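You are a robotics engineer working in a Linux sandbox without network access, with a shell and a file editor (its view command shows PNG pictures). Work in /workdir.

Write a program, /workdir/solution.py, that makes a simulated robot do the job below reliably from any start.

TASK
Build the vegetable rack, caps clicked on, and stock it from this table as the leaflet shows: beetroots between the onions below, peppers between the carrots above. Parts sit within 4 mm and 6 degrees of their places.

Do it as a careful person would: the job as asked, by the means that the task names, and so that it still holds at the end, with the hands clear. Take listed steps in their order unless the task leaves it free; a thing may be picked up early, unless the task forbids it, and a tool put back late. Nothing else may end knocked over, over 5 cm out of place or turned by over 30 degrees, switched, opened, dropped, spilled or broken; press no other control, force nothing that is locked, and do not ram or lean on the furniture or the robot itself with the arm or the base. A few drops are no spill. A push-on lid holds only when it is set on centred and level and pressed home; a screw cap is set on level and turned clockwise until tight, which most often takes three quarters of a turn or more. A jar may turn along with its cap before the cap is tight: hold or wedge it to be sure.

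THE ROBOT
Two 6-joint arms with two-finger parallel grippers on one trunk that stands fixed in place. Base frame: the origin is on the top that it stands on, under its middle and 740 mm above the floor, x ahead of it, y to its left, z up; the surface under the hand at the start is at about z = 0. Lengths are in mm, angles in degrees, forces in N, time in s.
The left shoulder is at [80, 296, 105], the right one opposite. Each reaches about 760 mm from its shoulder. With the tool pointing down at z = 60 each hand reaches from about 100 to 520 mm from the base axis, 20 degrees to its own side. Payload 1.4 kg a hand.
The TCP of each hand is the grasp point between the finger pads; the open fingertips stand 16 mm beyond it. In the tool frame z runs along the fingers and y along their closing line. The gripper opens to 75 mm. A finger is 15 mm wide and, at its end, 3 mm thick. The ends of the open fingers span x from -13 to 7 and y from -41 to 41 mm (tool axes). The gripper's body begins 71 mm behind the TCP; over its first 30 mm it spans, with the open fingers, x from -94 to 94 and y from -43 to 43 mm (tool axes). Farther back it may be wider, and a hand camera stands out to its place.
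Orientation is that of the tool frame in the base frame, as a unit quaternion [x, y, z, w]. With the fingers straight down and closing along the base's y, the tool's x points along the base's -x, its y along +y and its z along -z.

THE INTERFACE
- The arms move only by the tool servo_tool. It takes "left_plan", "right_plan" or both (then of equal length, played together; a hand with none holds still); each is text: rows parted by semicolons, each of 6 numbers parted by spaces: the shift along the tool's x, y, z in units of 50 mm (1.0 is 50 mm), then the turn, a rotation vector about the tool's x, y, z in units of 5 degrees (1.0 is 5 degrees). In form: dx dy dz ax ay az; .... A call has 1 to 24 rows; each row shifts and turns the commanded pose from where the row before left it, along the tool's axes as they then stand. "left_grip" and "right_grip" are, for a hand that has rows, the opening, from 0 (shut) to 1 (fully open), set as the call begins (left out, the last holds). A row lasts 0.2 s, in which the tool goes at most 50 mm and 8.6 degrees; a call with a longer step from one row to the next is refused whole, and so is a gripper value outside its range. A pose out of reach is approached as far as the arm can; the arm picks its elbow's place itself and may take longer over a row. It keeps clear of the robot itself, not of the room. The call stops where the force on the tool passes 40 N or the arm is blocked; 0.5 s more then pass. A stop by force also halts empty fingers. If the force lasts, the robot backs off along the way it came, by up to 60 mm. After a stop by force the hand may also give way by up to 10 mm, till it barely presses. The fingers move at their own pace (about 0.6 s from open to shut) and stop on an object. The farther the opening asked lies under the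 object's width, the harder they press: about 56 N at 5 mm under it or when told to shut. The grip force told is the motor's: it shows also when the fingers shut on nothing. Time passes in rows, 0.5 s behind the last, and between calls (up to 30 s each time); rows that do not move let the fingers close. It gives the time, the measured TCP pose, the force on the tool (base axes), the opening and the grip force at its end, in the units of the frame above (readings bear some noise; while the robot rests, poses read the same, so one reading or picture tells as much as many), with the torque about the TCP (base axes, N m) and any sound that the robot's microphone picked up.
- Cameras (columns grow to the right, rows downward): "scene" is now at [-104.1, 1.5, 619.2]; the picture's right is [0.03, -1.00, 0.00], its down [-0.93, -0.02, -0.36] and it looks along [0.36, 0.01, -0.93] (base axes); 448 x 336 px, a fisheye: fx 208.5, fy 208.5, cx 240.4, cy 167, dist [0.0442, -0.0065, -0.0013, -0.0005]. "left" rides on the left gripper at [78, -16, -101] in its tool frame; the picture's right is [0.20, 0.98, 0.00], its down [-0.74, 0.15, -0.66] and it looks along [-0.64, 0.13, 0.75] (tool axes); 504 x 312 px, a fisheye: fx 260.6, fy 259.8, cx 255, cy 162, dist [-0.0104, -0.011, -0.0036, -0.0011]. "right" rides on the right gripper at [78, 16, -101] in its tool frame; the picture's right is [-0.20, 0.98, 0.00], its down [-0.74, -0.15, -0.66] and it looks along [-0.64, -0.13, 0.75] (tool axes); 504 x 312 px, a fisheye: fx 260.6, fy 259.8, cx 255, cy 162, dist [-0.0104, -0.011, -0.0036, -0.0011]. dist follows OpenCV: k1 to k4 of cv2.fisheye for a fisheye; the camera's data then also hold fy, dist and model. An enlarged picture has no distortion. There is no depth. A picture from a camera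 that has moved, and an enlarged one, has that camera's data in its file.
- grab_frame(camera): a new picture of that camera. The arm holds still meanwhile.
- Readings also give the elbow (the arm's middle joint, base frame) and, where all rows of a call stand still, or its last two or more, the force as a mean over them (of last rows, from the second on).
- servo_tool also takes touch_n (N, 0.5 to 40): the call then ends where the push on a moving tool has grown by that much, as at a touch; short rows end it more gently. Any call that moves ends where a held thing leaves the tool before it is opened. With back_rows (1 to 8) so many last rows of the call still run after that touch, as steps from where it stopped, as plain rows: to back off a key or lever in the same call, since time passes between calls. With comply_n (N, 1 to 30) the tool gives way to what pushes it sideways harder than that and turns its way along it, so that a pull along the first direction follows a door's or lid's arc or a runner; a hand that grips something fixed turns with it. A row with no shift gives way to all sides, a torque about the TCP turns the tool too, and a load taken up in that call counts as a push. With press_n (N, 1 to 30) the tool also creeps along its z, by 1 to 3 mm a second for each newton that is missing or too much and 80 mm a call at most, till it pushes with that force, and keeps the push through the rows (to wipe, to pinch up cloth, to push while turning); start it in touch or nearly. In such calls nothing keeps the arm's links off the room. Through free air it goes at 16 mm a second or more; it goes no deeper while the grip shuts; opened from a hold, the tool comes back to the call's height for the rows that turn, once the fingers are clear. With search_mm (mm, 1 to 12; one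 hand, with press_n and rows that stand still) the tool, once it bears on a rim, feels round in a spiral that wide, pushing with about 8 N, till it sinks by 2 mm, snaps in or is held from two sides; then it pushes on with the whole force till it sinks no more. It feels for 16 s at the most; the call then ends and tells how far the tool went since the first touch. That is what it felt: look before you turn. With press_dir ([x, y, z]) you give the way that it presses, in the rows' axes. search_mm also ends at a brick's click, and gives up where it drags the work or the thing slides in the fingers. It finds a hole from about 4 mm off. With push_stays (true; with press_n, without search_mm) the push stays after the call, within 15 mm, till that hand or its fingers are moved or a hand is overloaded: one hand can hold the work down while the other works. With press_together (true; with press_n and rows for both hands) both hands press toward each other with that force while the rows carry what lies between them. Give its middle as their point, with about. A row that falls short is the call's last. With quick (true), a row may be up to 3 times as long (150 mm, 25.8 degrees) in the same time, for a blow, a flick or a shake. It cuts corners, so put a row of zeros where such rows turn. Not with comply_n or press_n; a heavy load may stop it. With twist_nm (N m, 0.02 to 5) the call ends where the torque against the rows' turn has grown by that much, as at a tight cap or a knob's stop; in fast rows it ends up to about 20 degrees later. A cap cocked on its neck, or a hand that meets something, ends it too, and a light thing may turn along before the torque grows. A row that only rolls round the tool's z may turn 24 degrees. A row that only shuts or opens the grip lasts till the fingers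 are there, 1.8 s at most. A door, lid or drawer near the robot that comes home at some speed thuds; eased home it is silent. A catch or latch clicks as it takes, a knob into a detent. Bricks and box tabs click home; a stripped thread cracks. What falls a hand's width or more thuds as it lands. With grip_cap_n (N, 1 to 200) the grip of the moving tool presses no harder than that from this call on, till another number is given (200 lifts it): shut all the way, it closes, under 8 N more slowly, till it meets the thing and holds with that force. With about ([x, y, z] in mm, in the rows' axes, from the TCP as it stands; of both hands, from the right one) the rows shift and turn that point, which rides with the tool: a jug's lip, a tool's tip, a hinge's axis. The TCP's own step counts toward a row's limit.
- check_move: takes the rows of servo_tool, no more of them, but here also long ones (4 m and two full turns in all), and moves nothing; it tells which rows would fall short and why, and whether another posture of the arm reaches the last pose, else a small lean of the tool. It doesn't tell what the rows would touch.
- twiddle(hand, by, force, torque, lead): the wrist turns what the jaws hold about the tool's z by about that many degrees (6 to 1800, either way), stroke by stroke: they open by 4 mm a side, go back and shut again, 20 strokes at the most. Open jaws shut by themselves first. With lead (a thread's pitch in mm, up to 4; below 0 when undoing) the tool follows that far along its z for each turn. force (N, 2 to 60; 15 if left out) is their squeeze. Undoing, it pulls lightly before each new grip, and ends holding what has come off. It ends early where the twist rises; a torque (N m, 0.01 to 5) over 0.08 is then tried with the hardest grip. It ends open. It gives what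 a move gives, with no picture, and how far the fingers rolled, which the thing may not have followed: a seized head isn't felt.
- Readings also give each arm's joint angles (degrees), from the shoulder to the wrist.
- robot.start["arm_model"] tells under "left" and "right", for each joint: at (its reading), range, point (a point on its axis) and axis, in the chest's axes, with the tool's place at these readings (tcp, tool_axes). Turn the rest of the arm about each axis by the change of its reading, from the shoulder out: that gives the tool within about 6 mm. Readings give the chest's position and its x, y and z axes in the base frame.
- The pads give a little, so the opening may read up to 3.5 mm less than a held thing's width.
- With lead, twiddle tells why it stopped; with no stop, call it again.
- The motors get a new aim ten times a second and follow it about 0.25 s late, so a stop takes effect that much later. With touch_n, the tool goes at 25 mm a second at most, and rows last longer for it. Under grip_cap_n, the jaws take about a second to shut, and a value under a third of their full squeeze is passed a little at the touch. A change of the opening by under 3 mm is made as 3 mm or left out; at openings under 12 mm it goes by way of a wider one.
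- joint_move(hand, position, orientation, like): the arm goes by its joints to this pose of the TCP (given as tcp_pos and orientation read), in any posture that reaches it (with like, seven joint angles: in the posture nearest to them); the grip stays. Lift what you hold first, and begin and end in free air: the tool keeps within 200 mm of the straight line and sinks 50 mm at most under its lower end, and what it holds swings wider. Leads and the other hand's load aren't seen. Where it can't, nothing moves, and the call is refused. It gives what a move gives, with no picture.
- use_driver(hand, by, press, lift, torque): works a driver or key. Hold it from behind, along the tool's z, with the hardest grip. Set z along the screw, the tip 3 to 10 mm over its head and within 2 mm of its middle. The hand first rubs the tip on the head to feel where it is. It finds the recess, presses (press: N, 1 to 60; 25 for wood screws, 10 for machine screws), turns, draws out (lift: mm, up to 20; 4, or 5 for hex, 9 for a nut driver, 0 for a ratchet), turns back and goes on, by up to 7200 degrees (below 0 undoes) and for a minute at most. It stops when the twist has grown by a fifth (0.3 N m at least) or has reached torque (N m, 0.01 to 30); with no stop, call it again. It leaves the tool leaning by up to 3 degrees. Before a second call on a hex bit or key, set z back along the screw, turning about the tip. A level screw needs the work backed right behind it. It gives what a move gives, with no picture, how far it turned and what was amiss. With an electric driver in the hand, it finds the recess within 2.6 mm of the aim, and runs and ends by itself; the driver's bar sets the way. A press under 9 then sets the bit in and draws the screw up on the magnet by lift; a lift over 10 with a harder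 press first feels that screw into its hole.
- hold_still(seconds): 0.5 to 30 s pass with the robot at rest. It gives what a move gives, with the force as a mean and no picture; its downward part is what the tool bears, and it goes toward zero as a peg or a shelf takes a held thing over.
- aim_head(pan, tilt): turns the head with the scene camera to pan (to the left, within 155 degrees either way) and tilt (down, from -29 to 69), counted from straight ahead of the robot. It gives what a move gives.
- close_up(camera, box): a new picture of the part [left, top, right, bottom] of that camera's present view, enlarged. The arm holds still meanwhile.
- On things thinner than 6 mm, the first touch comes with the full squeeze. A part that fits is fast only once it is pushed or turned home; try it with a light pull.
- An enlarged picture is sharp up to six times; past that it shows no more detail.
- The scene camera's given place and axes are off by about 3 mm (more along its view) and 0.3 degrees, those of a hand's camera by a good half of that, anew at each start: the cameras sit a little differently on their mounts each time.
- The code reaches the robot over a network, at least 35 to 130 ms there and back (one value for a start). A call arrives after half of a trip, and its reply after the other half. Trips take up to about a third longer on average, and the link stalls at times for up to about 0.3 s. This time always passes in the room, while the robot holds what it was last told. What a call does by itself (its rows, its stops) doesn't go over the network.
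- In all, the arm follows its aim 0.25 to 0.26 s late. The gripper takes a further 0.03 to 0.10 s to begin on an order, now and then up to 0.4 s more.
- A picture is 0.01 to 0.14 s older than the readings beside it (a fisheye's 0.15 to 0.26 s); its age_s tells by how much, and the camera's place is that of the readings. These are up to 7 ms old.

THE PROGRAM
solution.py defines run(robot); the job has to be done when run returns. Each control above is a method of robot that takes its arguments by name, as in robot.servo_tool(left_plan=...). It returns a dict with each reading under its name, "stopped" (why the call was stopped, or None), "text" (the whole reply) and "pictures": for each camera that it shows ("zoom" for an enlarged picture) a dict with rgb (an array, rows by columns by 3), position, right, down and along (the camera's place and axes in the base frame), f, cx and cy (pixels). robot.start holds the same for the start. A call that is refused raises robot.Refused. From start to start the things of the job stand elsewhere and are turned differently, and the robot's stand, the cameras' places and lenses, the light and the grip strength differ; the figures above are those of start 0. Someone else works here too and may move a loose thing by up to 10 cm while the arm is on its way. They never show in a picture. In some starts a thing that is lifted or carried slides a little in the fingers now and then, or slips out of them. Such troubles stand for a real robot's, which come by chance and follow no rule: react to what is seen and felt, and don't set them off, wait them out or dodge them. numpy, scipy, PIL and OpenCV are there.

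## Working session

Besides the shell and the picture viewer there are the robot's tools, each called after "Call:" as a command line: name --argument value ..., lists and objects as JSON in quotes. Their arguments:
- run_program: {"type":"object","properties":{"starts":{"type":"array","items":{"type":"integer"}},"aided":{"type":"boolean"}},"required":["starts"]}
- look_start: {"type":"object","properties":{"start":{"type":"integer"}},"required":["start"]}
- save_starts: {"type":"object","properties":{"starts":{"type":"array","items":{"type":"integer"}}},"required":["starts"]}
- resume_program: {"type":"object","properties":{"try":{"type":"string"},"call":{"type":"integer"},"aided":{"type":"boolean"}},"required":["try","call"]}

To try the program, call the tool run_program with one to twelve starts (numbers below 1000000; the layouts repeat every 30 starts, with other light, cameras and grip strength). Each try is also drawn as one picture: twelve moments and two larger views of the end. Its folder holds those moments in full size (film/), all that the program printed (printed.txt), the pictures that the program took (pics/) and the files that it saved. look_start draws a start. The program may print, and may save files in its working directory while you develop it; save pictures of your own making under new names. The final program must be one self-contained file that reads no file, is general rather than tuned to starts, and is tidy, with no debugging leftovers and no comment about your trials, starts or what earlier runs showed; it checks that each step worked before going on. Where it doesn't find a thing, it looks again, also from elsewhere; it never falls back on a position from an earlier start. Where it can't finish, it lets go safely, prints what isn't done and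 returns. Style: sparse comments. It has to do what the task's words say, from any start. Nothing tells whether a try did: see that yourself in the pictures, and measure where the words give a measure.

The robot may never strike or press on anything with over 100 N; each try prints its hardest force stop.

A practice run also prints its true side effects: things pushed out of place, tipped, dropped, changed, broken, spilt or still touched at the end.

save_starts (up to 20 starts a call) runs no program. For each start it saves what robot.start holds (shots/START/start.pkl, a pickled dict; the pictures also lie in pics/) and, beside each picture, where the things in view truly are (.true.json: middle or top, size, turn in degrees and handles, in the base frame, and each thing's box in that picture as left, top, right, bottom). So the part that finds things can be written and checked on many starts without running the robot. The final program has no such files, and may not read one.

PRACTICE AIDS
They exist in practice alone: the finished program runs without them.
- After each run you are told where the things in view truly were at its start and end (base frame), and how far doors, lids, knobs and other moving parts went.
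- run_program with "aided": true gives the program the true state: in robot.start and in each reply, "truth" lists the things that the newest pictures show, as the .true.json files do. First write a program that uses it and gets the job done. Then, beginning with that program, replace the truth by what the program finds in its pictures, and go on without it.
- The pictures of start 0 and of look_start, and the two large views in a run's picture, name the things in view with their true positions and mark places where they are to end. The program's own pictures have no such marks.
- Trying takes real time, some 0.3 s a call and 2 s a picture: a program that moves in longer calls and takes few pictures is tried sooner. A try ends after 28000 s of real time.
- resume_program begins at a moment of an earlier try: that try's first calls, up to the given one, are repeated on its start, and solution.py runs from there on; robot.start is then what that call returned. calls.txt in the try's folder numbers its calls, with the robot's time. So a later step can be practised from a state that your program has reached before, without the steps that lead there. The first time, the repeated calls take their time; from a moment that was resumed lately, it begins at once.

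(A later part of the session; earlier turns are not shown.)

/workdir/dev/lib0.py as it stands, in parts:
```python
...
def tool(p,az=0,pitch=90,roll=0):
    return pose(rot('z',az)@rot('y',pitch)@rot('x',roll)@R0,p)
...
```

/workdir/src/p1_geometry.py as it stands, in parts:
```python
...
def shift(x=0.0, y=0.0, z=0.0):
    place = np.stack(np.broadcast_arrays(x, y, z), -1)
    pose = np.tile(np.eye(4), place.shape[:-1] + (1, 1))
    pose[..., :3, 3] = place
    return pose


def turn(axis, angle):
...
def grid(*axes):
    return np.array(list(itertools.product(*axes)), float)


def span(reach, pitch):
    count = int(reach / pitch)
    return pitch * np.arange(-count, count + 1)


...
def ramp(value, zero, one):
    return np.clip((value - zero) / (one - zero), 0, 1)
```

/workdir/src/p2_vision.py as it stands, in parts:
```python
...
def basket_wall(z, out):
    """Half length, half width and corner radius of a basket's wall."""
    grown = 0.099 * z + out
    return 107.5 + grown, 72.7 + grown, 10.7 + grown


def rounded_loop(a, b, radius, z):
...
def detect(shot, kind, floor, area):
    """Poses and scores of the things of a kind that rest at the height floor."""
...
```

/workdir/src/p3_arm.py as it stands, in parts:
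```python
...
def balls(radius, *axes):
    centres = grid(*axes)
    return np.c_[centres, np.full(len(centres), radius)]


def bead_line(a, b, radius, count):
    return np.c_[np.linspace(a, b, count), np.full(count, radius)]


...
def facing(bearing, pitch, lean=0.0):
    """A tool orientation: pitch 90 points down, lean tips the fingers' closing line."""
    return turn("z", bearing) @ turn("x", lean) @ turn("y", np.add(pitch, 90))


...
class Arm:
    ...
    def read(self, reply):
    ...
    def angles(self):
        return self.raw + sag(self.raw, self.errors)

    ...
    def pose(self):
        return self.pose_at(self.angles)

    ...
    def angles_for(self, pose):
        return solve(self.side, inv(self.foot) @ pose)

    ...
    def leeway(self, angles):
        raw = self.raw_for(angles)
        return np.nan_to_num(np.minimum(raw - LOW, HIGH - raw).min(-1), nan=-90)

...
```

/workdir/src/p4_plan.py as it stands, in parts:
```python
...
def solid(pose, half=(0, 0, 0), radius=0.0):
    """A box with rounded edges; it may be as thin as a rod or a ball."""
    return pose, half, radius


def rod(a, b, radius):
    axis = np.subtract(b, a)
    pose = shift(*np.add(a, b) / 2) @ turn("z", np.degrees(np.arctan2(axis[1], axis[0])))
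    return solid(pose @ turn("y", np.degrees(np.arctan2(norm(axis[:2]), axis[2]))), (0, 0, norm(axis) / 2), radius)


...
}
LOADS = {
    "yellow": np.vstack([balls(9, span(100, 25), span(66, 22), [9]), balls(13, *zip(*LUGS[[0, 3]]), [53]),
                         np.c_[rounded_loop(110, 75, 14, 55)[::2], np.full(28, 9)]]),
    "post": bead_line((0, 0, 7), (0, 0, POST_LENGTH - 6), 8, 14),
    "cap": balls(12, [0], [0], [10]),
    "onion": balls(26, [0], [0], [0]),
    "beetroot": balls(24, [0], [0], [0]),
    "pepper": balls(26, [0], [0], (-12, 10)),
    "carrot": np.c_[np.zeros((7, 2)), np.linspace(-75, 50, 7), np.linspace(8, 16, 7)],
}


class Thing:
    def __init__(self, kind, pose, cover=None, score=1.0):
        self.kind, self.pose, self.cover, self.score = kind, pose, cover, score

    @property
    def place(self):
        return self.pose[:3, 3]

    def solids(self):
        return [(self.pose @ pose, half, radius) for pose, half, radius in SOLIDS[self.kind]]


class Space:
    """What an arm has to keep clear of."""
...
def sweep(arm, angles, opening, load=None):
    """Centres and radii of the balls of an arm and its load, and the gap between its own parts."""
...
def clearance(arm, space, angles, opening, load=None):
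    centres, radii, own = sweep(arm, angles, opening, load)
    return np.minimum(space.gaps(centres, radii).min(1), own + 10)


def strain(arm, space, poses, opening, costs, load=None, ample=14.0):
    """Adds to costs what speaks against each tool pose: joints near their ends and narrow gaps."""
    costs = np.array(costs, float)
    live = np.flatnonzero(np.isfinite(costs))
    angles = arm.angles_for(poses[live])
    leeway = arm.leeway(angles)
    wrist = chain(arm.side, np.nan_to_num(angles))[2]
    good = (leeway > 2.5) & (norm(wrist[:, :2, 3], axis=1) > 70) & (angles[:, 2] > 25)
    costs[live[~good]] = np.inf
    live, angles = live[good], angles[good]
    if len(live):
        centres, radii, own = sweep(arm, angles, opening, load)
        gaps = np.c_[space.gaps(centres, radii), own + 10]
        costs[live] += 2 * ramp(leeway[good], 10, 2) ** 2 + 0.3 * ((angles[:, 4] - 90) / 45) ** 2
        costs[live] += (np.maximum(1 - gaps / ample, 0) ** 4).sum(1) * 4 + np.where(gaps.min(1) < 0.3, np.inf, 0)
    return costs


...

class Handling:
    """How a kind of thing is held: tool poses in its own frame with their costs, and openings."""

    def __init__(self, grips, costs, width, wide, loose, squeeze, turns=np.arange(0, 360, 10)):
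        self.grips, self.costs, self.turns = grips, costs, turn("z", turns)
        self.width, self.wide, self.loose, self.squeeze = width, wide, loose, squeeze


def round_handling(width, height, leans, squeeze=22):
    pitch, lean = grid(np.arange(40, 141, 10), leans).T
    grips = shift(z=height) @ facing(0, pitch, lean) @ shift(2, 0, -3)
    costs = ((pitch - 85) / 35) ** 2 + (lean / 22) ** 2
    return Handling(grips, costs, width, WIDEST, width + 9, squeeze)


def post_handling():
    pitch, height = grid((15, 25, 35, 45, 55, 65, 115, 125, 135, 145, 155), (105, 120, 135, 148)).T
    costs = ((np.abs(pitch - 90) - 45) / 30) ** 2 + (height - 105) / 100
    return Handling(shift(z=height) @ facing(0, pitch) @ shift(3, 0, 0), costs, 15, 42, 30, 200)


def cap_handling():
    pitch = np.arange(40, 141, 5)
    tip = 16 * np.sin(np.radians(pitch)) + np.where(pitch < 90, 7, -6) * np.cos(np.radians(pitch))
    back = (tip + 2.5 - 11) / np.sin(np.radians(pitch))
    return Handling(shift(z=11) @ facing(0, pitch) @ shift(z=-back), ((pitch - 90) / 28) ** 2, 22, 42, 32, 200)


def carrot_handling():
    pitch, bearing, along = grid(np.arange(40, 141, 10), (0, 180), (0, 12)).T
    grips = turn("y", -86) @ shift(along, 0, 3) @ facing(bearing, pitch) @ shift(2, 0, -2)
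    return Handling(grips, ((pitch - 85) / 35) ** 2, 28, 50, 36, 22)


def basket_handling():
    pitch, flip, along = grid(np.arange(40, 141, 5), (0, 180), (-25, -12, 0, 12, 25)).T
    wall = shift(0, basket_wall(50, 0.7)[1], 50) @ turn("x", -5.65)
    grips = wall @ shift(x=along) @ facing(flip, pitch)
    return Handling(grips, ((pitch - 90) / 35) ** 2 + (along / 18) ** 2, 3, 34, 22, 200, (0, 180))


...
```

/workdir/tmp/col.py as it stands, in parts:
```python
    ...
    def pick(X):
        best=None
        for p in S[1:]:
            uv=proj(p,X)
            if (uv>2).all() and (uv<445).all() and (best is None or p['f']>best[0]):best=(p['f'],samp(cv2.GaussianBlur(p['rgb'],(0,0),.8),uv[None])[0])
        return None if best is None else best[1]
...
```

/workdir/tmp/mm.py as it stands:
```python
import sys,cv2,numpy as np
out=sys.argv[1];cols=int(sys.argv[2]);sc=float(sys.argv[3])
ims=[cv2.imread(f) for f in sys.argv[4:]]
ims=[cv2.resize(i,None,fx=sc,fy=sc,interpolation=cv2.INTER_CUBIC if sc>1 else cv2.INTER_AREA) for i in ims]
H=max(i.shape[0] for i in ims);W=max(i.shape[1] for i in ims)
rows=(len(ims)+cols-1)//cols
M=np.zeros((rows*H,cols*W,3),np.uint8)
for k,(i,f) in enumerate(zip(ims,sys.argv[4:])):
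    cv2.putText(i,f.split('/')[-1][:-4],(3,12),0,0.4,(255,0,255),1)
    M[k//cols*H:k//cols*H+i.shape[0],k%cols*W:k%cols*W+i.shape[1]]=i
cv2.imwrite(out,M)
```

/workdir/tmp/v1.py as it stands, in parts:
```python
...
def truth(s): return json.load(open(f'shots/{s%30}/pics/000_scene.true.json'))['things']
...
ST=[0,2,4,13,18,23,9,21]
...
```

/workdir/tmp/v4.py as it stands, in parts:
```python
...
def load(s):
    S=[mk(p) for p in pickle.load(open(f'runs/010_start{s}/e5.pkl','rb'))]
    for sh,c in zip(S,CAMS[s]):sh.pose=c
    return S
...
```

View /workdir/start0/pics/000_scene.png

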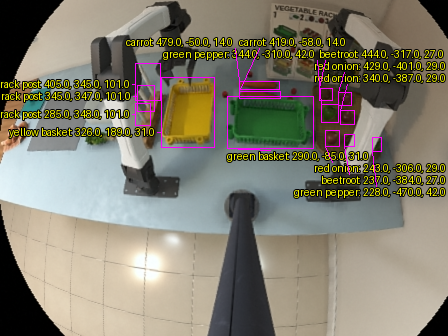

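```bash
cd /workdir; cat dev/lib0.py; ls runs runs/010_start0 runs/010_start0/pics
```

```text
import numpy as np, cv2, pickle
from scipy.spatial.transform import Rotation as Ro
np.set_printoptions(precision=2,suppress=True,linewidth=170)
SIDE={'left':1,'right':-1}
LO=np.array([-148,-88,2,-88,2,-118.]);HI=np.array([173,118,175,88,178,118.])
def rot(ax,deg):
    return Ro.from_rotvec(np.radians(deg)*np.eye(3)['xyz'.index(ax)]).as_matrix()
def pose(R,p):
    T=np.eye(4);T[:3,:3]=R;T[:3,3]=p;return T
R0=np.array([[0,0,1],[0,1,0],[-1,0,0.]])
def fk(h,q,full=False):
    s=SIDE[h]
    R=rot('z',-s*q[0]);p=np.array([60,300*s,105.])+R@[20,0,0];pts=[p]
    R=R@rot('y',q[1]);p=p+R@[0,0,264];pts.append(p)
    R=R@rot('y',q[2]-90);p=p+R@[245,0,60];pts.append(p)
    R=R@rot('y',q[3]);p=p+R@[74,0,0];pts.append(p)
    R=R@rot('z',s*(q[4]-90))@rot('x',-s*q[5]);p=p+R@[166.3,0,-44]
    T=pose(R@R0,p)
    return (T,pts) if full else T
def ik(h,T):
    s=SIDE[h];R=T[:3,:3]@R0.T
    w=T[:3,3]-R@[166.3,0,-44]-[60,300*s,105.]
    az=np.degrees(np.arctan2(w[1],w[0]))
    R=rot('z',-az)@R
    pit,yaw,roll=Ro.from_matrix(R).as_euler('YZX',degrees=True)
    r=np.hypot(w[0],w[1])-20-74*np.cos(np.radians(pit));z=w[2]+74*np.sin(np.radians(pit))
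    L2=np.hypot(245,60);d=np.hypot(r,z)
    c=(264**2+d*d-L2**2)/(2*264*d)
    if abs(c)>1:return None
    q2=np.degrees(np.arctan2(r,z)-np.arccos(c))
    e=np.array([r-264*np.sin(np.radians(q2)),z-264*np.cos(np.radians(q2))])
    fp=np.degrees(np.arctan2(60,245)-np.arctan2(e[1],e[0]))
    return np.array([-s*az,q2,fp-q2+90,pit-fp,90+s*yaw,-s*roll])
def margin(q):
    return -99 if q is None else min((q-LO).min(),(HI-q).min())
def tool(p,az=0,pitch=90,roll=0):
    return pose(rot('z',az)@rot('y',pitch)@rot('x',roll)@R0,p)
def reading(r,h):
    return pose(Ro.from_quat(r[h+'_orientation']).as_matrix(),r[h+'_tcp_pos'])
def joints(r,h):
    return np.delete(np.array(r[h+'_joint angles']),2)
def diff(A,B):
    return np.r_[B[:3,3]-A[:3,3],np.degrees(Ro.from_matrix(B[:3,:3]@A[:3,:3].T).as_rotvec())]
def rowstr(A,B):
    D=np.linalg.inv(A)@B
    v=np.r_[D[:3,3]/50,np.degrees(Ro.from_matrix(D[:3,:3]).as_rotvec())/5]
    return ' '.join('%.5f'%x for x in v)
def proj(p, X):
    X=np.asarray(X,float)-p['position']
    x,y,z=X@np.array(p['right']),X@np.array(p['down']),X@np.array(p['along'])
    if p.get('model')!='fisheye':
        return np.stack([p['cx']+p['f']*x/z,p['cy']+p.get('fy',p['f'])*y/z],-1)
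    r=np.hypot(x,y)+1e-9; th=np.arctan2(r,z); k=p['dist']
    td=th*(1+k[0]*th**2+k[1]*th**4+k[2]*th**6+k[3]*th**8)
    return np.stack([p['cx']+p['f']*td*x/r, p['cy']+p['fy']*td*y/r],-1)
class Bot:
    def __init__(s,robot):
        s.r=robot;s.last=robot.start
        s.cmd={h:reading(s.last,h) for h in SIDE}
    def play(s,h,Ts,**kw):
        for i in range(0,len(Ts),24):
            rows=[];A=s.cmd[h]
            for T in Ts[i:i+24]:
                rows.append(rowstr(A,T));A=T
            s.last=s.r.servo_tool(**{h+'_plan':';'.join(rows)},**kw)
            s.cmd[h]=A
            if s.last['stopped']: print('STOP',s.last['stopped']);break
        return s.last
    def jmove(s,h,T,step=35,**kw):
        a=ik(h,s.cmd[h]);b=ik(h,T)
        assert margin(b)>0,(b,T)
        n=1
        while True:
            Ts=[fk(h,a+(b-a)*i/n) for i in range(n+1)]
            d=np.array([diff(A,B) for A,B in zip(Ts,Ts[1:])])
            if np.linalg.norm(d[:,:3],axis=1).max()<step and np.linalg.norm(d[:,3:],axis=1).max()<8:break
            n+=1
        return s.play(h,Ts[1:]+[Ts[-1]],**kw)
    def line(s,h,T,step=25,**kw):
        A=s.cmd[h];d=diff(A,T)
        n=int(max(np.linalg.norm(d[:3])/step,np.linalg.norm(d[3:])/7))+1
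        Ts=[pose(Ro.from_rotvec(np.radians(d[3:])*i/n).as_matrix()@A[:3,:3],A[:3,3]+d[:3]*i/n) for i in range(1,n+1)]
        return s.play(h,Ts,**kw)
    def rep(s,h,tag=''):
        print(tag,h,'cmd',s.cmd[h][:3,3],'err',diff(s.cmd[h],reading(s.last,h)),'dq',joints(s.last,h)-ik(h,s.cmd[h]),'F',s.last[h+'_ft_force'],'open',s.last[h+'_opening'])
    def zoom(s,cam,pic,X,w):
        u,v=proj(pic,X);H,W=pic['rgb'].shape[:2]
        h=w*H/W
        u=np.clip(u,w,W-w);v=np.clip(v,h,H-h)
        r=s.r.close_up(camera=cam,box=[int(u-w),int(v-h),int(u+w),int(v+h)])
        return r['pictures']['zoom']
    def grab(s,cam):
        s.g=s.r.grab_frame(camera=cam)
        return s.g['pictures'][cam]
runs:
002_start1
004_start6
005_start6
006_start6
007_start6
008_start6
009_start6
010_start0
010_start13
010_start18
010_start2
010_start21
010_start23
010_start4
010_start9

runs/010_start0:
calls.txt
e5.pkl
film
film.png
pics
printed.txt
solution.py

runs/010_start0/pics:
000_left.json
000_left.png
000_right.json
000_right.png
000_scene.json
000_scene.png
008_scene.json
008_scene.png
009_zoom.json
009_zoom.png
010_zoom.json
010_zoom.png
011_zoom.json
011_zoom.png
012_zoom.json
012_zoom.png
013_zoom.json
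013_zoom.png
014_zoom.json
014_zoom.png
015_zoom.json
015_zoom.png
016_zoom.json
016_zoom.png
```

```bash
cd /workdir; python3 tmp/mm.py tmp/a.png 2 2 runs/010_start0/pics/008_scene.png runs/010_start2/pics/008_scene.png runs/010_start23/pics/008_scene.png runs/010_start4/pics/008_scene.png; cat runs/010_start0/calls.txt | cut -c1-200
```

```text
1 1.8 s servo_tool
2 5.6 s servo_tool
3 7.4 s servo_tool
4 11.2 s servo_tool
5 12.4 s aim_head
6 12.5 s grab_frame
7 12.6 s close_up
8 12.7 s close_up
9 12.8 s close_up
10 12.9 s close_up
11 13.0 s close_up
12 13.1 s close_up
13 13.2 s close_up
14 13.3 s close_up
```

View /workdir/tmp/a.png

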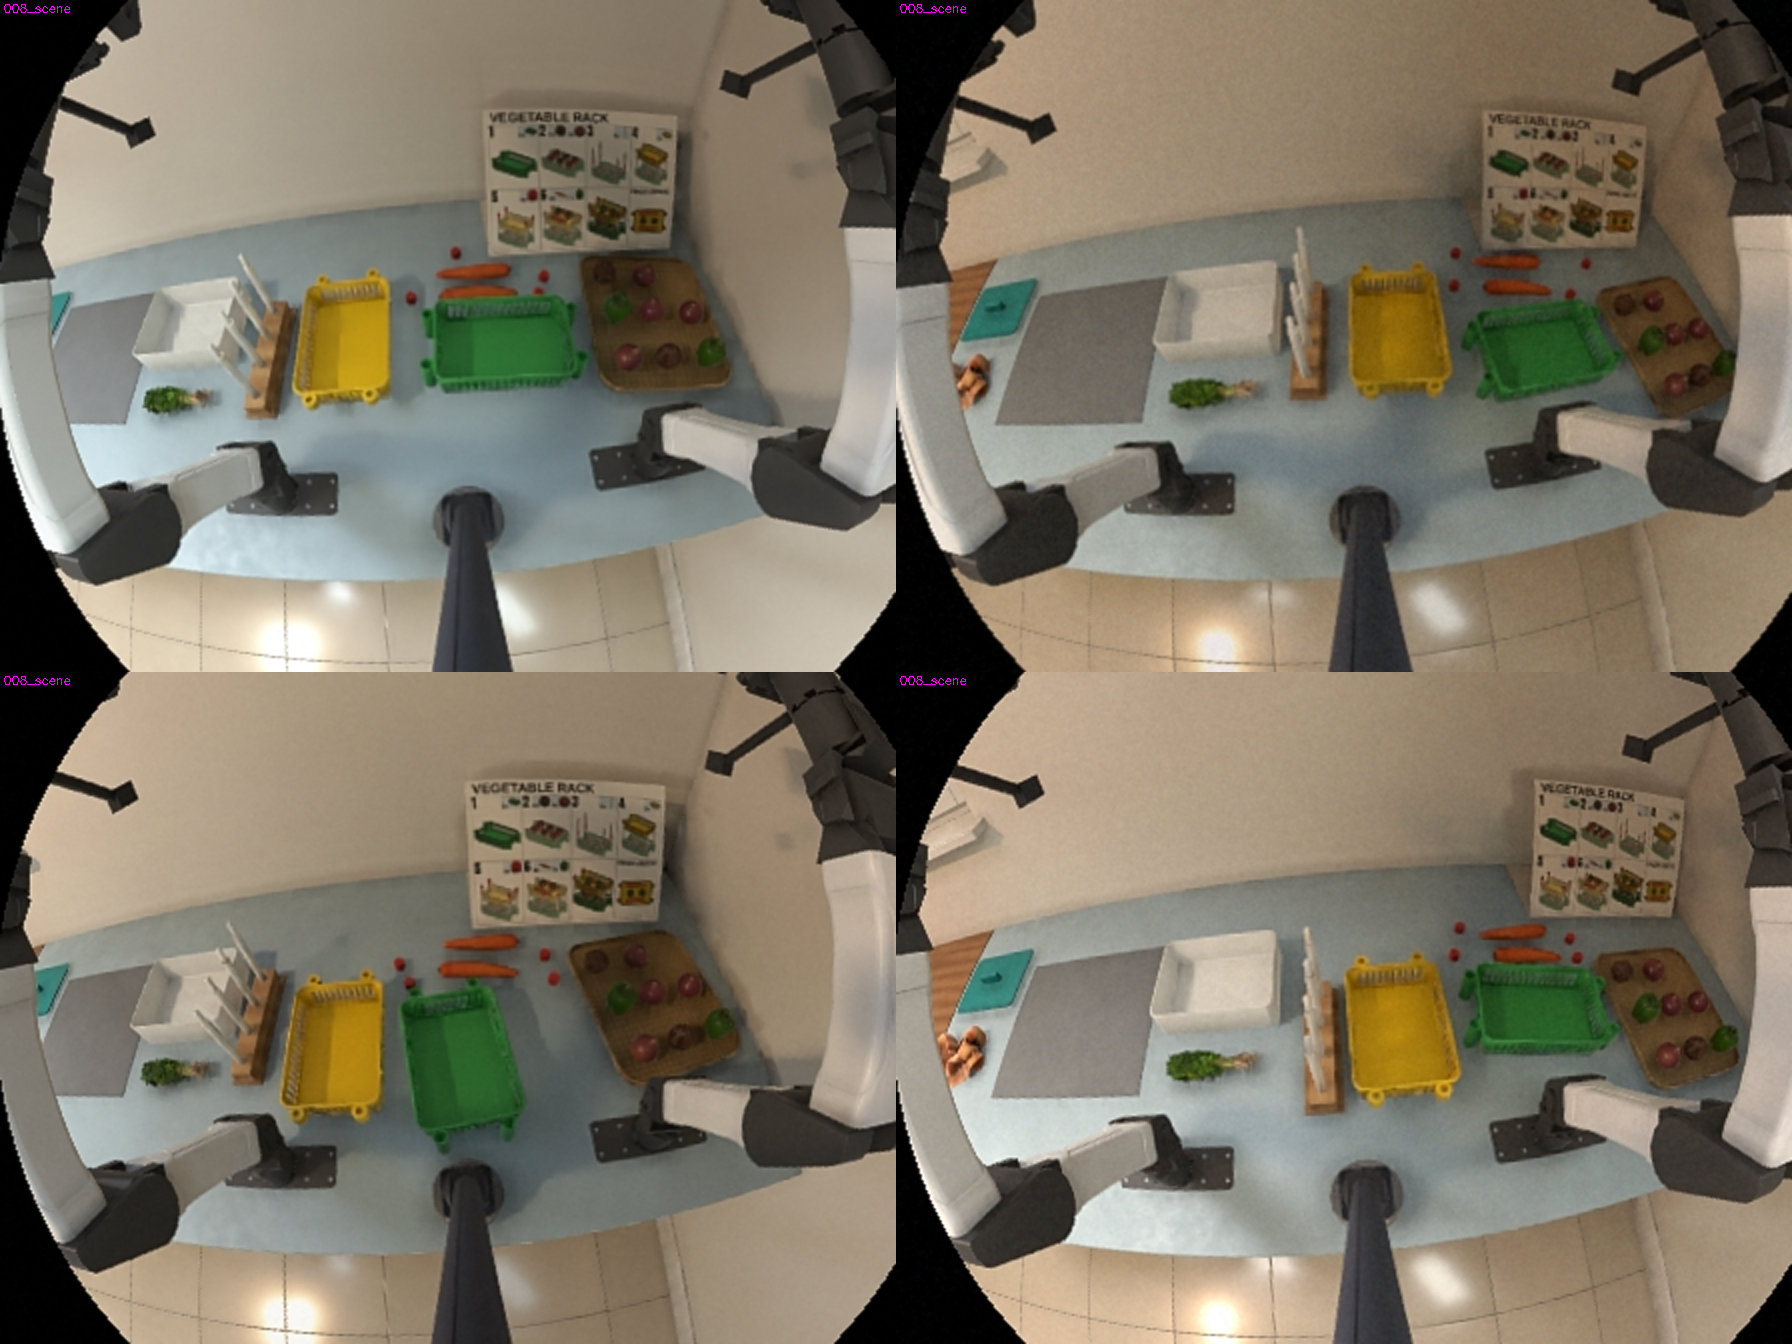

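```bash
cd /workdir; python3 - <<'E'
import json,collections,glob
for s in range(30):
    d={}
    for f in glob.glob(f'shots/{s}/pics/000_*.true.json'):
        for t in json.load(open(f))['things']: d[(t['name'],tuple(t['centre']))]=t
    c=collections.Counter(k[0] for k in d)
    print(s,list(c.values()),[k for k in c if k not in('green basket','yellow basket','rack post','red onion','beetroot','green pepper','carrot')],[k[1] for k in d if 'cap' in k[0]])
E
cat shots/0/pics/000_scene.true.json | python3 -c "import json,sys;d=json.load(sys.stdin);print(d.keys())"; cat tmp/v4.py
```

```text
0 [1, 1, 4, 4, 2, 2, 2] [] []
1 [1, 1, 4, 4, 2, 1, 2, 1] ['post cap'] [(407.0, -45.0, 9.0)]
2 [1, 1, 4, 4, 2, 2, 2] [] []
3 [1, 1, 4, 4, 2, 2, 2] [] []
4 [1, 1, 4, 4, 2, 2, 2] [] []
5 [1, 1, 4, 4, 2, 2, 2] [] []
6 [1, 1, 4, 4, 2, 2, 2] [] []
7 [1, 1, 4, 4, 2, 2, 2] [] []
8 [1, 1, 4, 4, 2, 2, 2] [] []
9 [1, 1, 4, 4, 2, 2, 2] [] []
10 [1, 1, 4, 4, 2, 2, 2] [] []
11 [1, 1, 4, 4, 2, 2, 2] [] []
12 [1, 1, 4, 4, 2, 2, 2] [] []
13 [1, 1, 4, 4, 2, 2, 2] [] []
14 [1, 1, 4, 4, 2, 2, 2] [] []
15 [1, 1, 4, 4, 2, 2, 2] [] []
16 [1, 1, 4, 4, 2, 2, 2] [] []
17 [1, 1, 4, 4, 2, 2, 2] [] []
18 [1, 1, 4, 4, 2, 2, 2] [] []
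19 [1, 1, 4, 4, 2, 2, 2] [] []
20 [1, 1, 4, 4, 2, 2, 2] [] []
21 [1, 1, 4, 4, 2, 2, 2] [] []
22 [1, 1, 4, 4, 2, 2, 2] [] []
23 [1, 1, 4, 4, 2, 2, 2] [] []
24 [1, 1, 4, 4, 2, 2, 2] [] []
25 [1, 1, 4, 4, 2, 2, 2] [] []
26 [1, 1, 4, 4, 2, 2, 2] [] []
27 [1, 1, 4, 4, 2, 2, 2] [] []
28 [1, 1, 4, 4, 2, 2, 2] [] []
29 [1, 1, 4, 4, 2, 2, 2] [] []
dict_keys(['time_s', 'things'])
exec(open('tmp/v1.py').read().split("if __name__")[0])
CAMS=pickle.load(open('tmp/cams.pkl','rb'))
def load(s):
    S=[mk(p) for p in pickle.load(open(f'runs/010_start{s}/e5.pkl','rb'))]
    for sh,c in zip(S,CAMS[s]):sh.pose=c
    return S
if __name__=='__main__':
  def hshape(d): return Shape('wood',bars(d[0],d[1],0,d[2])+bars(d[3],d[4],0,d[5]))
  def pshape(d): return Shape("white", [turned([(z, d[0]), (z + 20, d[0])]) for z in range(36, 140, 20)]+[turned([(130,d[0]),(d[1],d[0])]),turned([(150, d[2]), (d[3], d[2]), (d[4], d[5])])])
  for kind,mkshape,d,sig in (('holder',hshape,np.array([240,60,6,230,41,36.]),[2,2,.3,.1,.1,1]),('post',pshape,np.array([7.5,160,5,185,190,2.2]),[.7,.7,.01,.05,.05,.01])):
    G=[]
    for s in ST:
        S=load(s);P=np.array([t['centre'] for t in truth(s) if t['name']=='rack post']);u=P[np.argmax(P[:,0])]-P[np.argmin(P[:,0])]
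        H=shift(*P.mean(0)[:2],0)@turn('z',np.degrees(np.arctan2(u[1],u[0])))
        for T in [H] if kind=='holder' else [H@shift(x,0,6) for x in HOLDER_PLACES]:
            if kind=='post' and s in(2,4,13,21):continue
            G.append([[sh for sh in S[1:] if sh.shows(sh.pixels(apply(T,[[0,0,30],[0,0,30 if kind=='holder' else 190]]))).all()],T,T,s])
    for it in range(8):
        N=6+6*len(G);Hm=np.eye(N)*.02;g=np.zeros(N);sh0=mkshape(d);shs=[mkshape(d+e*.05) for e in np.eye(6)];al=[]
        for k,(shots,T,T0,s) in enumerate(G):
            sl=slice(6+6*k,12+6*k);Hm[sl,sl]+=np.diag(1/np.square(sig));g[sl]+=step_between(T0,T)/np.square(sig)
            for sh in shots:
                pts,uv,n=sh.outline(sh0,T,gap=4)
                if len(pts)<5:continue
                e,ok=sh.edges(sh0.colour,uv,n,4 if it<4 else 2)
                # shape derivative: express each point through its two nearest vertices on a common line
                V=sh0.points;J=np.zeros((len(pts),N));r=((uv-e)*n).sum(1)
                idx=[]
                for p in pts:
                    dd=norm(V-p,axis=1);o=np.argsort(dd)[:70 if kind=='post' else 30];a=o[0];ca=unit(V[o]-p)@unit(V[a]-p);b=o[np.argmin(ca)];idx.append((a,b,dd[b]/(dd[a]+dd[b]+1e-9)))
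                a,b,w=map(np.array,zip(*idx))
                for j,sj in enumerate(shs):
                    D=sj.points-V;J[:,j]=((sh.pixels(apply(T,pts+D[a]*w[:,None]+D[b]*(1-w[:,None])))-uv)*n).sum(1)/.05
                J[:,sl]=(((sh.pixels(apply(stepped(T,np.eye(6)*.01),pts))-uv)*n).sum(-1)/.01).T
                W=ok/(1+(r/.7)**2);Hm+=J.T@(J*W[:,None]);g+=J.T@(W*r);al+=list(abs(r[ok]))
        x=-np.linalg.solve(Hm,g);d=d+x[:6]
        for k,gk in enumerate(G):gk[1]=stepped(gk[1],x[6+6*k:12+6*k])
    print(kind,d,np.median(al));print(np.array([step_between(g[2],g[1]) for g in G])[:,:3].T)
```

```bash
cd /workdir; grep -l cams.pkl tmp/*.py; cat tmp/v2.py | head -60; python3 - <<'E'
import pickle
S=pickle.load(open('runs/010_start0/e5.pkl','rb'))
for p in S[:3]: print({k:(v.shape if k=='rgb' else v) for k,v in p.items()})
S=pickle.load(open('runs/006_start6/e2.pkl','rb'))
print(type(S),len(S), type(S[0]))
E
cat > tmp/caps.py <<'E'
exec(open('tmp/v4.py').read().split("if __name__=='__main__':\n  def")[0])
for s in ST:
    S=load(s);th=truth(s);out=[]
    for sh in S[1:]:
        for T,sc in detect(sh,'cap',0,((0,600),(-860,600))):
            if sc>.55 and all(norm(T[:3,3]-o)>15 for o in out):out.append(T[:3,3])
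    c=np.array([t['centre'] for t in th if t['name']=='carrot']);g=[t for t in th if t['name']=='green basket'][0]
    print(s,'green',g['centre'][:2],g['yaw'],'carrots',c[:,:2].tolist(),[t['yaw'] for t in th if t['name']=='carrot'],'caps',[(o[:2]-c.mean(0)[:2]).round().tolist() for o in out])
E
python3 tmp/caps.py
```

```text
tmp/v2.py
tmp/v4.py
tmp/v5.py
exec(open('tmp/v1.py').read().split("if __name__")[0])
from scipy.optimize import least_squares
DATA={}
for s in ST:
    S=[mk(p) for p in pickle.load(open(f'runs/010_start{s}/e5.pkl','rb'))];th=truth(s);obs=[]
    for name in ('green','yellow'):
        shape=SHAPES[name];t=[t for t in th if t['name']==name+' basket'][0];Tt=shift(*t['centre'][:2],0)@turn('z',t['yaw'])
        for sh in S[1:]:
            if sh.shows(sh.pixels(apply(Tt,grid(span(120,30),span(80,20),[40])))).mean()<.6:continue
            T=sh.search(shape,Tt,stepped(Tt,grid(span(16,2),span(16,2),[0],[0],[0],span(3,1.5))),(3,7))[0]
            T,C,m=sh.fit(shape,Tt,np.diag([8,8,8,1,1,3.])**2,start=T);obs.append((Tt,T,C))
    c=S[0].pose
    def res(x):
        F=stepped(c,x)@inv(c);return np.r_[np.concatenate([step_between(a,F@b)/np.sqrt(np.diag(C)+np.array([.3,.3,.1,.05,.05,.3])**2) for a,b,C in obs]),x/[4,4,4,.3,.3,.3]]
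    r=least_squares(res,np.zeros(6));print(s,'   cam',r.x,np.abs(r.fun).max())
    DATA[s]=[stepped(c,r.x)@inv(c)@sh.pose for sh in S]
pickle.dump(DATA,open('tmp/cams.pkl','wb'))
{'position': array([-89.2,  -7.4, 633.5]), 'right': array([-0.1048, -0.9945,  0.    ]), 'down': array([-0.8236,  0.0868, -0.5605]), 'along': array([ 0.5574, -0.0588, -0.8282]), 'f': 208.5, 'cx': 240.4, 'cy': 167.0, 'fy': 208.5, 'dist': array([ 0.0442, -0.0065, -0.0013, -0.0005]), 'model': 'fisheye', 'age_s': 0.176, 'rgb': (336, 448, 3)}
{'position': array([-89.2,  -7.4, 633.5]), 'right': array([-0.1049, -0.9945,  0.    ]), 'down': array([-0.8236,  0.0868, -0.5605]), 'along': array([ 0.5574, -0.0588, -0.8282]), 'f': 489.9, 'cx': 603.9, 'cy': 357.2, 'age_s': 0.189, 'rgb': (448, 448, 3)}
{'position': array([-89.2,  -7.4, 633.5]), 'right': array([-0.1049, -0.9945,  0.    ]), 'down': array([-0.8236,  0.0868, -0.5605]), 'along': array([ 0.5574, -0.0588, -0.8281]), 'f': 714.4, 'cx': 360.9, 'cy': 378.5, 'age_s': 0.189, 'rgb': (448, 448, 3)}
<class 'tuple'> 2 <class 'list'>
0 green [290.0, -85.0] -92.0 carrots [[419.0, -58.0], [479.0, -50.0]] [-90.0, 87.0] caps [[-23.0, 130.0], [91.0, 36.0], [-37.0, -120.0], [11.0, -140.0]]
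2 green [251.0, -343.0] -87.0 carrots [[410.0, -352.0], [487.0, -347.0]] [-98.0, 83.0] caps [[-60.0, -118.0], [-14.0, 130.0], [24.0, -196.0], [74.0, 108.0]]
4 green [272.0, -332.0] -98.0 carrots [[413.0, -367.0], [480.0, -352.0]] [-95.0, 89.0] caps [[-42.0, -118.0], [-12.0, 146.0], [12.0, -124.0], [60.0, 120.0]]
13 green [274.0, -273.0] -89.0 carrots [[410.0, -255.0], [484.0, -246.0]] [-94.0, 83.0] caps [[-13.0, 126.0], [1.0, -182.0], [11.0, -116.0]]
18 green [177.0, 62.0] -73.0 carrots [[350.0, 152.0], [474.0, 84.0]] [-91.0, 93.0] caps [[-34.0, -130.0], [6.0, -14.0], [10.0, -86.0], [8.0, 32.0]]
23 green [212.0, -5.0] -173.0 carrots [[406.0, -57.0], [478.0, -66.0]] [-97.0, 85.0] caps [[-52.0, 136.0], [0.0, 158.0], [-66.0, -136.0], [-6.0, -130.0]]
9 green [233.0, -21.0] -83.0 carrots [[386.0, 9.0], [464.0, 16.0]] [-98.0, 103.0] caps [[-31.0, 112.0], [-27.0, -118.0], [43.0, 116.0], [61.0, -148.0]]
21 green [275.0, -239.0] -88.0 carrots [[400.0, -269.0], [472.0, -256.0]] [-90.0, 85.0] caps [[-22.0, 122.0], [96.0, 84.0], [-4.0, -120.0], [52.0, -112.0]]
```

```bash
cd /workdir; python3 - <<'E'
s=open('src/p4_plan.py').read()
i=s.index('class Handling:')
s=s[:i]+'''class Handling:
    """How a kind of thing is held: tool poses in its own frame with their costs, openings and squeeze.

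    The loaded hand comes and goes straight up and down, by lift where it takes the thing and by drop at its place.
    """

    def __init__(self, grips, costs, width, wide, loose, squeeze, lift, drop, turns=np.arange(0, 360, 10)):
        self.grips, self.costs, self.turns = grips, costs, turn("z", turns)
        self.width, self.wide, self.loose, self.squeeze = width, wide, loose, squeeze
        self.lift, self.drop = lift, drop


def round_handling(width, height, leans):
    pitch, lean = grid(np.arange(40, 141, 10), leans).T
    grips = shift(z=height) @ facing(0, pitch, lean) @ shift(2, 0, -3)
    costs = ((pitch - 85) / 35) ** 2 + (lean / 22) ** 2
    return Handling(grips, costs, width, WIDEST, width + 9, 22, 45, 45)


def post_handling():
    pitch = np.r_[np.arange(15, 86, 5), np.arange(95, 166, 10)]
    height = np.maximum(POST_LENGTH - 48 / np.sin(np.radians(pitch)), 105)
    costs = ((pitch - 70) / 40) ** 2
    return Handling(shift(z=height) @ facing(0, pitch) @ shift(2, 0, -2), costs, 15, 42, 30, 200, 45, 48)


def cap_handling():
    pitch = np.arange(40, 141, 5)
    tip = 16 * np.sin(np.radians(pitch)) + np.where(pitch < 90, 7, -6) * np.cos(np.radians(pitch))
    back = (tip + 2.5 - 11) / np.sin(np.radians(pitch))
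    grips = shift(z=11) @ facing(0, pitch) @ shift(z=-back)
    return Handling(grips, ((pitch - 90) / 28) ** 2, 22, 42, 32, 200, 40, 26)


def carrot_handling():
    pitch, bearing, along, lean = grid(np.arange(40, 141, 10), (90, 270), (0, 12), (-30, -15, 0, 15, 30)).T
    grips = turn("y", -86) @ shift(-along, 0, 2) @ facing(bearing + 90, pitch, lean) @ shift(2, 0, -2)
    return Handling(grips, ((pitch - 85) / 35) ** 2 + (lean / 22) ** 2, 28, 50, 36, 22, 45, 45, (0,))


def basket_handling():
    pitch, flip, along, side = grid(np.arange(40, 141, 5), (0, 180), (-25, -12, 0, 12, 25), (0, 180)).T
    wall = turn("z", side) @ shift(0, basket_wall(50, 0.7)[1], 50) @ turn("x", -5.65)
    grips = wall @ shift(x=along) @ facing(flip, pitch)
    return Handling(grips, ((pitch - 90) / 35) ** 2 + (along / 18) ** 2, 3, 34, 22, 200, 40, 42, (0,))


HANDLING = {
    "onion": round_handling(51, 0, (-30, -15, 0, 15, 30)),
    "beetroot": round_handling(46, 0, (-30, -15, 0, 15, 30)),
    "pepper": round_handling(52, 4, (0,)),
    "carrot": carrot_handling(),
    "cap": cap_handling(),
    "post": post_handling(),
    "yellow": basket_handling(),
}


class Visit:
    """The hand at a thing: the thing's pose, the tool's pose on it, and where the empty hand waits."""

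    def __init__(self, pose, tool, hover, cost):
        self.pose, self.tool, self.hover, self.cost = pose, tool, hover, cost


def visits(arm, space, kind, poses, grips, opening, rise, costs):
    """For each grip the best visit to a thing that is at one of the poses, or None."""
    handling = HANDLING[kind]
    poses = (poses[:, None] @ handling.turns).reshape(-1, 4, 4)
    tools = (poses @ grips[:, None]).reshape(-1, 4, 4)
    costs = np.where(arm.leeway(arm.angles_for(shift(z=rise) @ tools)) > 2.5, np.repeat(costs, len(poses)), np.inf)
    costs = strain(arm, space, tools, opening, costs)
    table = costs.reshape(len(grips), -1)
    table[table > np.sort(table)[:, :6].max(1, keepdims=True)] = np.inf
    for share in (0.5, 1):
        costs = strain(arm, space, shift(z=share * rise) @ tools, handling.width, costs, weight=0.3)
    ways = [tools @ shift(z=-65), shift(z=65) @ tools, shift(z=40) @ tools @ shift(z=-35)]
    options = np.array([costs + extra for extra in (0, 0.3, 0.15)])
    for k, way in enumerate(ways):
        for share in (0.3, 0.6, 1):
            options[k] = strain(arm, space, tools + share * (way - tools), opening, options[k], weight=0.2)
    best = options.min(0).reshape(len(grips), -1).argmin(1)
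    result = []
    for k, index in enumerate(best):
        n = k * len(poses) + index
        way = options[:, n].argmin()
        result.append(Visit(poses[index], tools[n], ways[way][n], options[way, n]))
    return result


def transfers(arm, space, thing, goals):
    """The ways in which an arm can carry a thing to one of the goal poses, as (cost, pick, place)."""
    handling = HANDLING[thing.kind]
    picks = visits(arm, space, thing.kind, thing.pose[None], handling.grips, handling.wide, handling.lift,
                   handling.costs)
    costs = np.array([pick.cost for pick in picks])
    places = visits(arm, space, thing.kind, goals, handling.grips, handling.loose, handling.drop, costs)
    return [(place.cost, pick, place) for pick, place in zip(picks, places) if np.isfinite(place.cost)]
'''
s=s.replace('''def strain(arm, space, poses, opening, costs, load=None, ample=14.0):''','''def strain(arm, space, poses, opening, costs, weight=1.0, ample=14.0):''')
s=s.replace('''        centres, radii, own = sweep(arm, angles, opening, load)
        gaps = np.c_[space.gaps(centres, radii), own + 10]
        costs[live] += 2 * ramp(leeway[good], 10, 2) ** 2 + 0.3 * ((angles[:, 4] - 90) / 45) ** 2
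        costs[live] += (np.maximum(1 - gaps / ample, 0) ** 4).sum(1) * 4 + np.where(gaps.min(1) < 0.3, np.inf, 0)
''','''        centres, radii, own = sweep(arm, angles, opening)
        gaps = np.c_[space.gaps(centres, radii), own + 10]
        awkward = 2 * ramp(leeway[good], 10, 2) ** 2 + 0.3 * ((angles[:, 4] - 90) / 45) ** 2
        narrow = 4 * (np.maximum(1 - gaps / ample, 0) ** 4).sum(1)
        costs[live] += np.where(gaps.min(1) < 0.3, np.inf, weight * (awkward + narrow))
''')
s=s.replace('''balls(13, *zip(*LUGS[[0, 3]]), [53]),''','''np.c_[LUGS, np.tile((53, 13), (4, 1))],''')
open('src/p4_plan.py','w').write(s)
E
cat > tmp/f1.py <<'E'
import pickle,json,time,sys,glob
for f in ('p1_geometry','p2_vision','p3_arm','p4_plan'): exec(open(f'src/{f}.py').read())
np.set_printoptions(precision=1,suppress=True,linewidth=170)
class R: pass
SEAT=32.
def world(s):
    d={}
    for f in glob.glob(f'shots/{s}/pics/000_*.true.json'):
        for t in json.load(open(f))['things']: d[(t['name'],tuple(t['centre']))]=t
    th=list(d.values());g=lambda n:[t for t in th if t['name']==n]
    P=lambda t,z=None:shift(*t['centre'][:2],t['centre'][2] if z is None else z)@turn('z',t['yaw'])
    W={'green':Thing('green',P(g('green basket')[0],0)),'yellow':Thing('yellow',P(g('yellow basket')[0],0))}
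    p=np.array([t['centre'] for t in g('rack post')]);u=p[np.argmax(p[:,0])]-p[np.argmin(p[:,0])]
    W['holder']=Thing('holder',shift(*p.mean(0)[:2],0)@turn('z',np.degrees(np.arctan2(u[1],u[0]))))
    L=[Thing('post',P(t,6)) for t in g('rack post')]
    for k,n in (('onion','red onion'),('beetroot','beetroot'),('pepper','green pepper')):L+=[Thing(k,P(t)) for t in g(n)]
    L+=[Thing('carrot',P(t)@turn('y',86)@shift(z=10)) for t in g('carrot')]
    c=np.mean([t['centre'] for t in g('carrot')],0);rng=np.random.default_rng(s)
    for o in ((-35,125),(35,125),(-35,-120),(20,-130)):
        for _ in range(100):
            q=c[:2]+o+rng.normal(size=2)*15
            if q[0]<515 and Space(sum([t.solids() for t in L+list(W.values())],[])).gaps(np.array([[[*q,9]]]),[12]).min()>12:break
        L.append(Thing('cap',shift(*q,0)))
    ymin=min(t.place[1] for t in L)
    room=[solid(shift(z=-50),(2000,2000,50)),solid(shift(830),(100,2000,2000)),solid(shift(y=ymin-180),(2000,100,2000)),
      solid(shift(540,c[1]-150,0)@turn('y',30)@shift(20,0,150),(20,230,150)),rod((0,0,0),(-170,0,600),55),
      solid(shift(400,W['holder'].place[1]+245,40),(280,200,40))]
    return W,L,room
def arms(s):
    r=R();r.start=pickle.load(open(f'shots/{s}/start.pkl','rb'));A=[Arm(r,'left'),Arm(r,'right')]
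    for a in A:a.raw=PARK.copy()
    return A
def desc(a,v): 
    z=v.tool[:3,2];return '(%d,%d,%d)p%d'%(*v.tool[:3,3],np.degrees(np.arcsin(-z[2])))
if __name__=='__main__':
  for s in map(int,sys.argv[1:]):
    W,L,room=world(s);A=arms(s);G=W['green'].pose;t0=time.time();done=[];out=[]
    top=G@shift(z=SEAT+SHOULDER-RING_FOOT)
    slots=[('onion',G@shift(x,y,29)) for x in(-73,73) for y in(-34,34)]+[('beetroot',G@shift(0,y,26)) for y in(-34,34)]
    ps=[('post',G@shift(x,y,SEAT)) for x,y in LUGS];slots+=sorted(ps,key=lambda p:-p[1][0,3])+[('yellow',top)]
    slots+=[('cap',top@shift(x,y,RIM)) for x,y in LUGS]+[('carrot',top@shift(0,y,3)) for y in(-50,50)]+[('pepper',top@shift(x,0,41)) for x in(-44,44)]
    L.append(W.pop('yellow'))
    for kind,T in slots:
        goals=np.array([T,T@turn('z',180)]) if kind in('yellow','carrot') else T[None]
        if kind=='carrot':goals=goals@shift(10,0,14)@turn('y',86)
        best=[]
        for t in [t for t in L if t.kind==kind]:
            sp=Space(room+sum([o.solids() for o in L+done+list(W.values()) if o is not t],[]))
            for a in A: best+=[(c,a,t,p,q) for c,p,q in transfers(a,sp,t,goals)]
        if not best: out.append(f'{kind}:NONE{T[:2,3].round()}');continue
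        c,a,t,p,q=min(best,key=lambda b:b[0]);out.append(f'{kind[:3]} {a.name[0]} {c:.1f} p{np.degrees(np.arcsin(-p.tool[2,2])):.0f}')
        L.remove(t);t.pose=q.pose;done.append(t)
    print(s,'%.0fs'%(time.time()-t0),G[:2,3],' | '.join(out),flush=True)
E
python3 tmp/f1.py 0 2 & python3 tmp/f1.py 18 23; wait
```

```text
Traceback (most recent call last):
  File "/workdir/tmp/f1.py", line 2, in <module>
    for f in ('p1_geometry','p2_vision','p3_arm','p4_plan'): exec(open(f'src/{f}.py').read())
                                                             ~~~~^^^^^^^^^^^^^^^^^^^^^^^^^^^^
  File "<string>", line 44, in <module>
ValueError: all the input array dimensions except for the concatenation axis must match exactly, but along dimension 0, the array at index 0 has size 30 and the array at index 1 has size 28
Traceback (most recent call last):
  File "/workdir/tmp/f1.py", line 2, in <module>
    for f in ('p1_geometry','p2_vision','p3_arm','p4_plan'): exec(open(f'src/{f}.py').read())
                                                             ~~~~^^^^^^^^^^^^^^^^^^^^^^^^^^^^
  File "<string>", line 44, in <module>
ValueError: all the input array dimensions except for the concatenation axis must match exactly, but along dimension 0, the array at index 0 has size 30 and the array at index 1 has size 28
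```

```bash
cd /workdir; python3 - <<'E'
s=open('src/p4_plan.py').read()
a=s.index('LOADS = {');b=s.index('class Thing:')
s=s[:a]+'''LOADS = {
    "yellow": np.vstack([balls(9, span(100, 25), span(66, 22), [9]), balls(13, *np.unique(LUGS).reshape(2, 2), [53]),
                         np.insert(rounded_loop(110, 75, 14, 55)[::2], 3, 9, axis=1)]),
    "post": bead_line((0, 0, 7), (0, 0, POST_LENGTH - 6), 8, 14),
    "cap": balls(12, [0], [0], [10]),
    "onion": balls(26, [0], [0], [0]),
    "beetroot": balls(24, [0], [0], [0]),
    "pepper": balls(26, [0], [0], (-12, 10)),
    "carrot": np.c_[np.zeros((7, 2)), np.linspace(-75, 50, 7), np.linspace(8, 16, 7)],
}


'''.replace("balls(13, *np.unique(LUGS).reshape(2, 2), [53])","balls(13, LUGS[::2, 0], LUGS[:2, 1], [53])")+s[b:]
open('src/p4_plan.py','w').write(s)
E
export OMP_NUM_THREADS=1 OPENBLAS_NUM_THREADS=1; python3 tmp/f1.py 0 2 & python3 tmp/f1.py 18 23; wait
```

```text
0 7s [290. -85.] oni r 1.1 p80 | oni r 5.4 p72 | oni r 1.0 p80 | oni r 4.5 p75 | bee r 0.1 p90 | bee r 0.5 p70 | pos l 0.0 p65 | pos l 0.6 p40 | pos l 0.0 p65 | pos l 0.4 p50 | yel l 4.4 p45 | cap r 3.6 p55 | cap l 4.0 p55 | cap l 5.3 p45 | cap:NONE[ 336. -213.] | carrot:NONE[240. -83.] | carrot:NONE[340. -87.] | pep r 0.5 p60 | pep r 0.6 p60
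18 9s [177.  62.] oni r 1.1 p80 | oni r 5.5 p72 | oni r 1.2 p90 | oni r 5.5 p72 | bee r 0.1 p90 | bee r 0.5 p70 | pos l 0.0 p65 | pos l 0.3 p60 | pos l 0.0 p65 | pos l 0.5 p55 | yel l 0.8 p64 | cap r 3.9 p55 | cap r 5.0 p45 | cap l 3.2 p60 | cap l 3.4 p60 | carrot:NONE[129.  47.] | carrot:NONE[225.  77.] | pep r 0.5 p60 | pep r 0.9 p60
2 8s [ 251. -343.] oni r 1.1 p80 | oni r 5.4 p72 | oni r 1.2 p80 | oni r 5.4 p72 | bee r 0.1 p90 | bee r 0.4 p70 | pos r 0.0 p65 | pos r 0.0 p65 | pos r 0.1 p60 | pos l 0.3 p50 | yellow:NONE[ 251. -343.] | cap r 4.2 p50 | cap r 3.1 p55 | cap r 3.5 p55 | cap r 3.1 p60 | carrot:NONE[ 201. -346.] | carrot:NONE[ 301. -340.] | pep r 0.8 p60 | pep r 0.6 p60
23 8s [212.  -5.] oni r 3.4 p40 | oni r 4.3 p75 | oni r 1.1 p80 | oni r 6.4 p72 | bee r 0.4 p70 | bee r 0.1 p90 | pos l 0.1 p60 | pos l 0.0 p65 | pos l 0.0 p65 | pos l 0.0 p65 | yel r 1.8 p60 | cap l 4.3 p55 | cap r 3.9 p55 | cap r 3.7 p60 | cap l 3.8 p60 | carrot:NONE[206.  45.] | carrot:NONE[218. -55.] | pep r 0.5 p60 | pep r 0.6 p60
```

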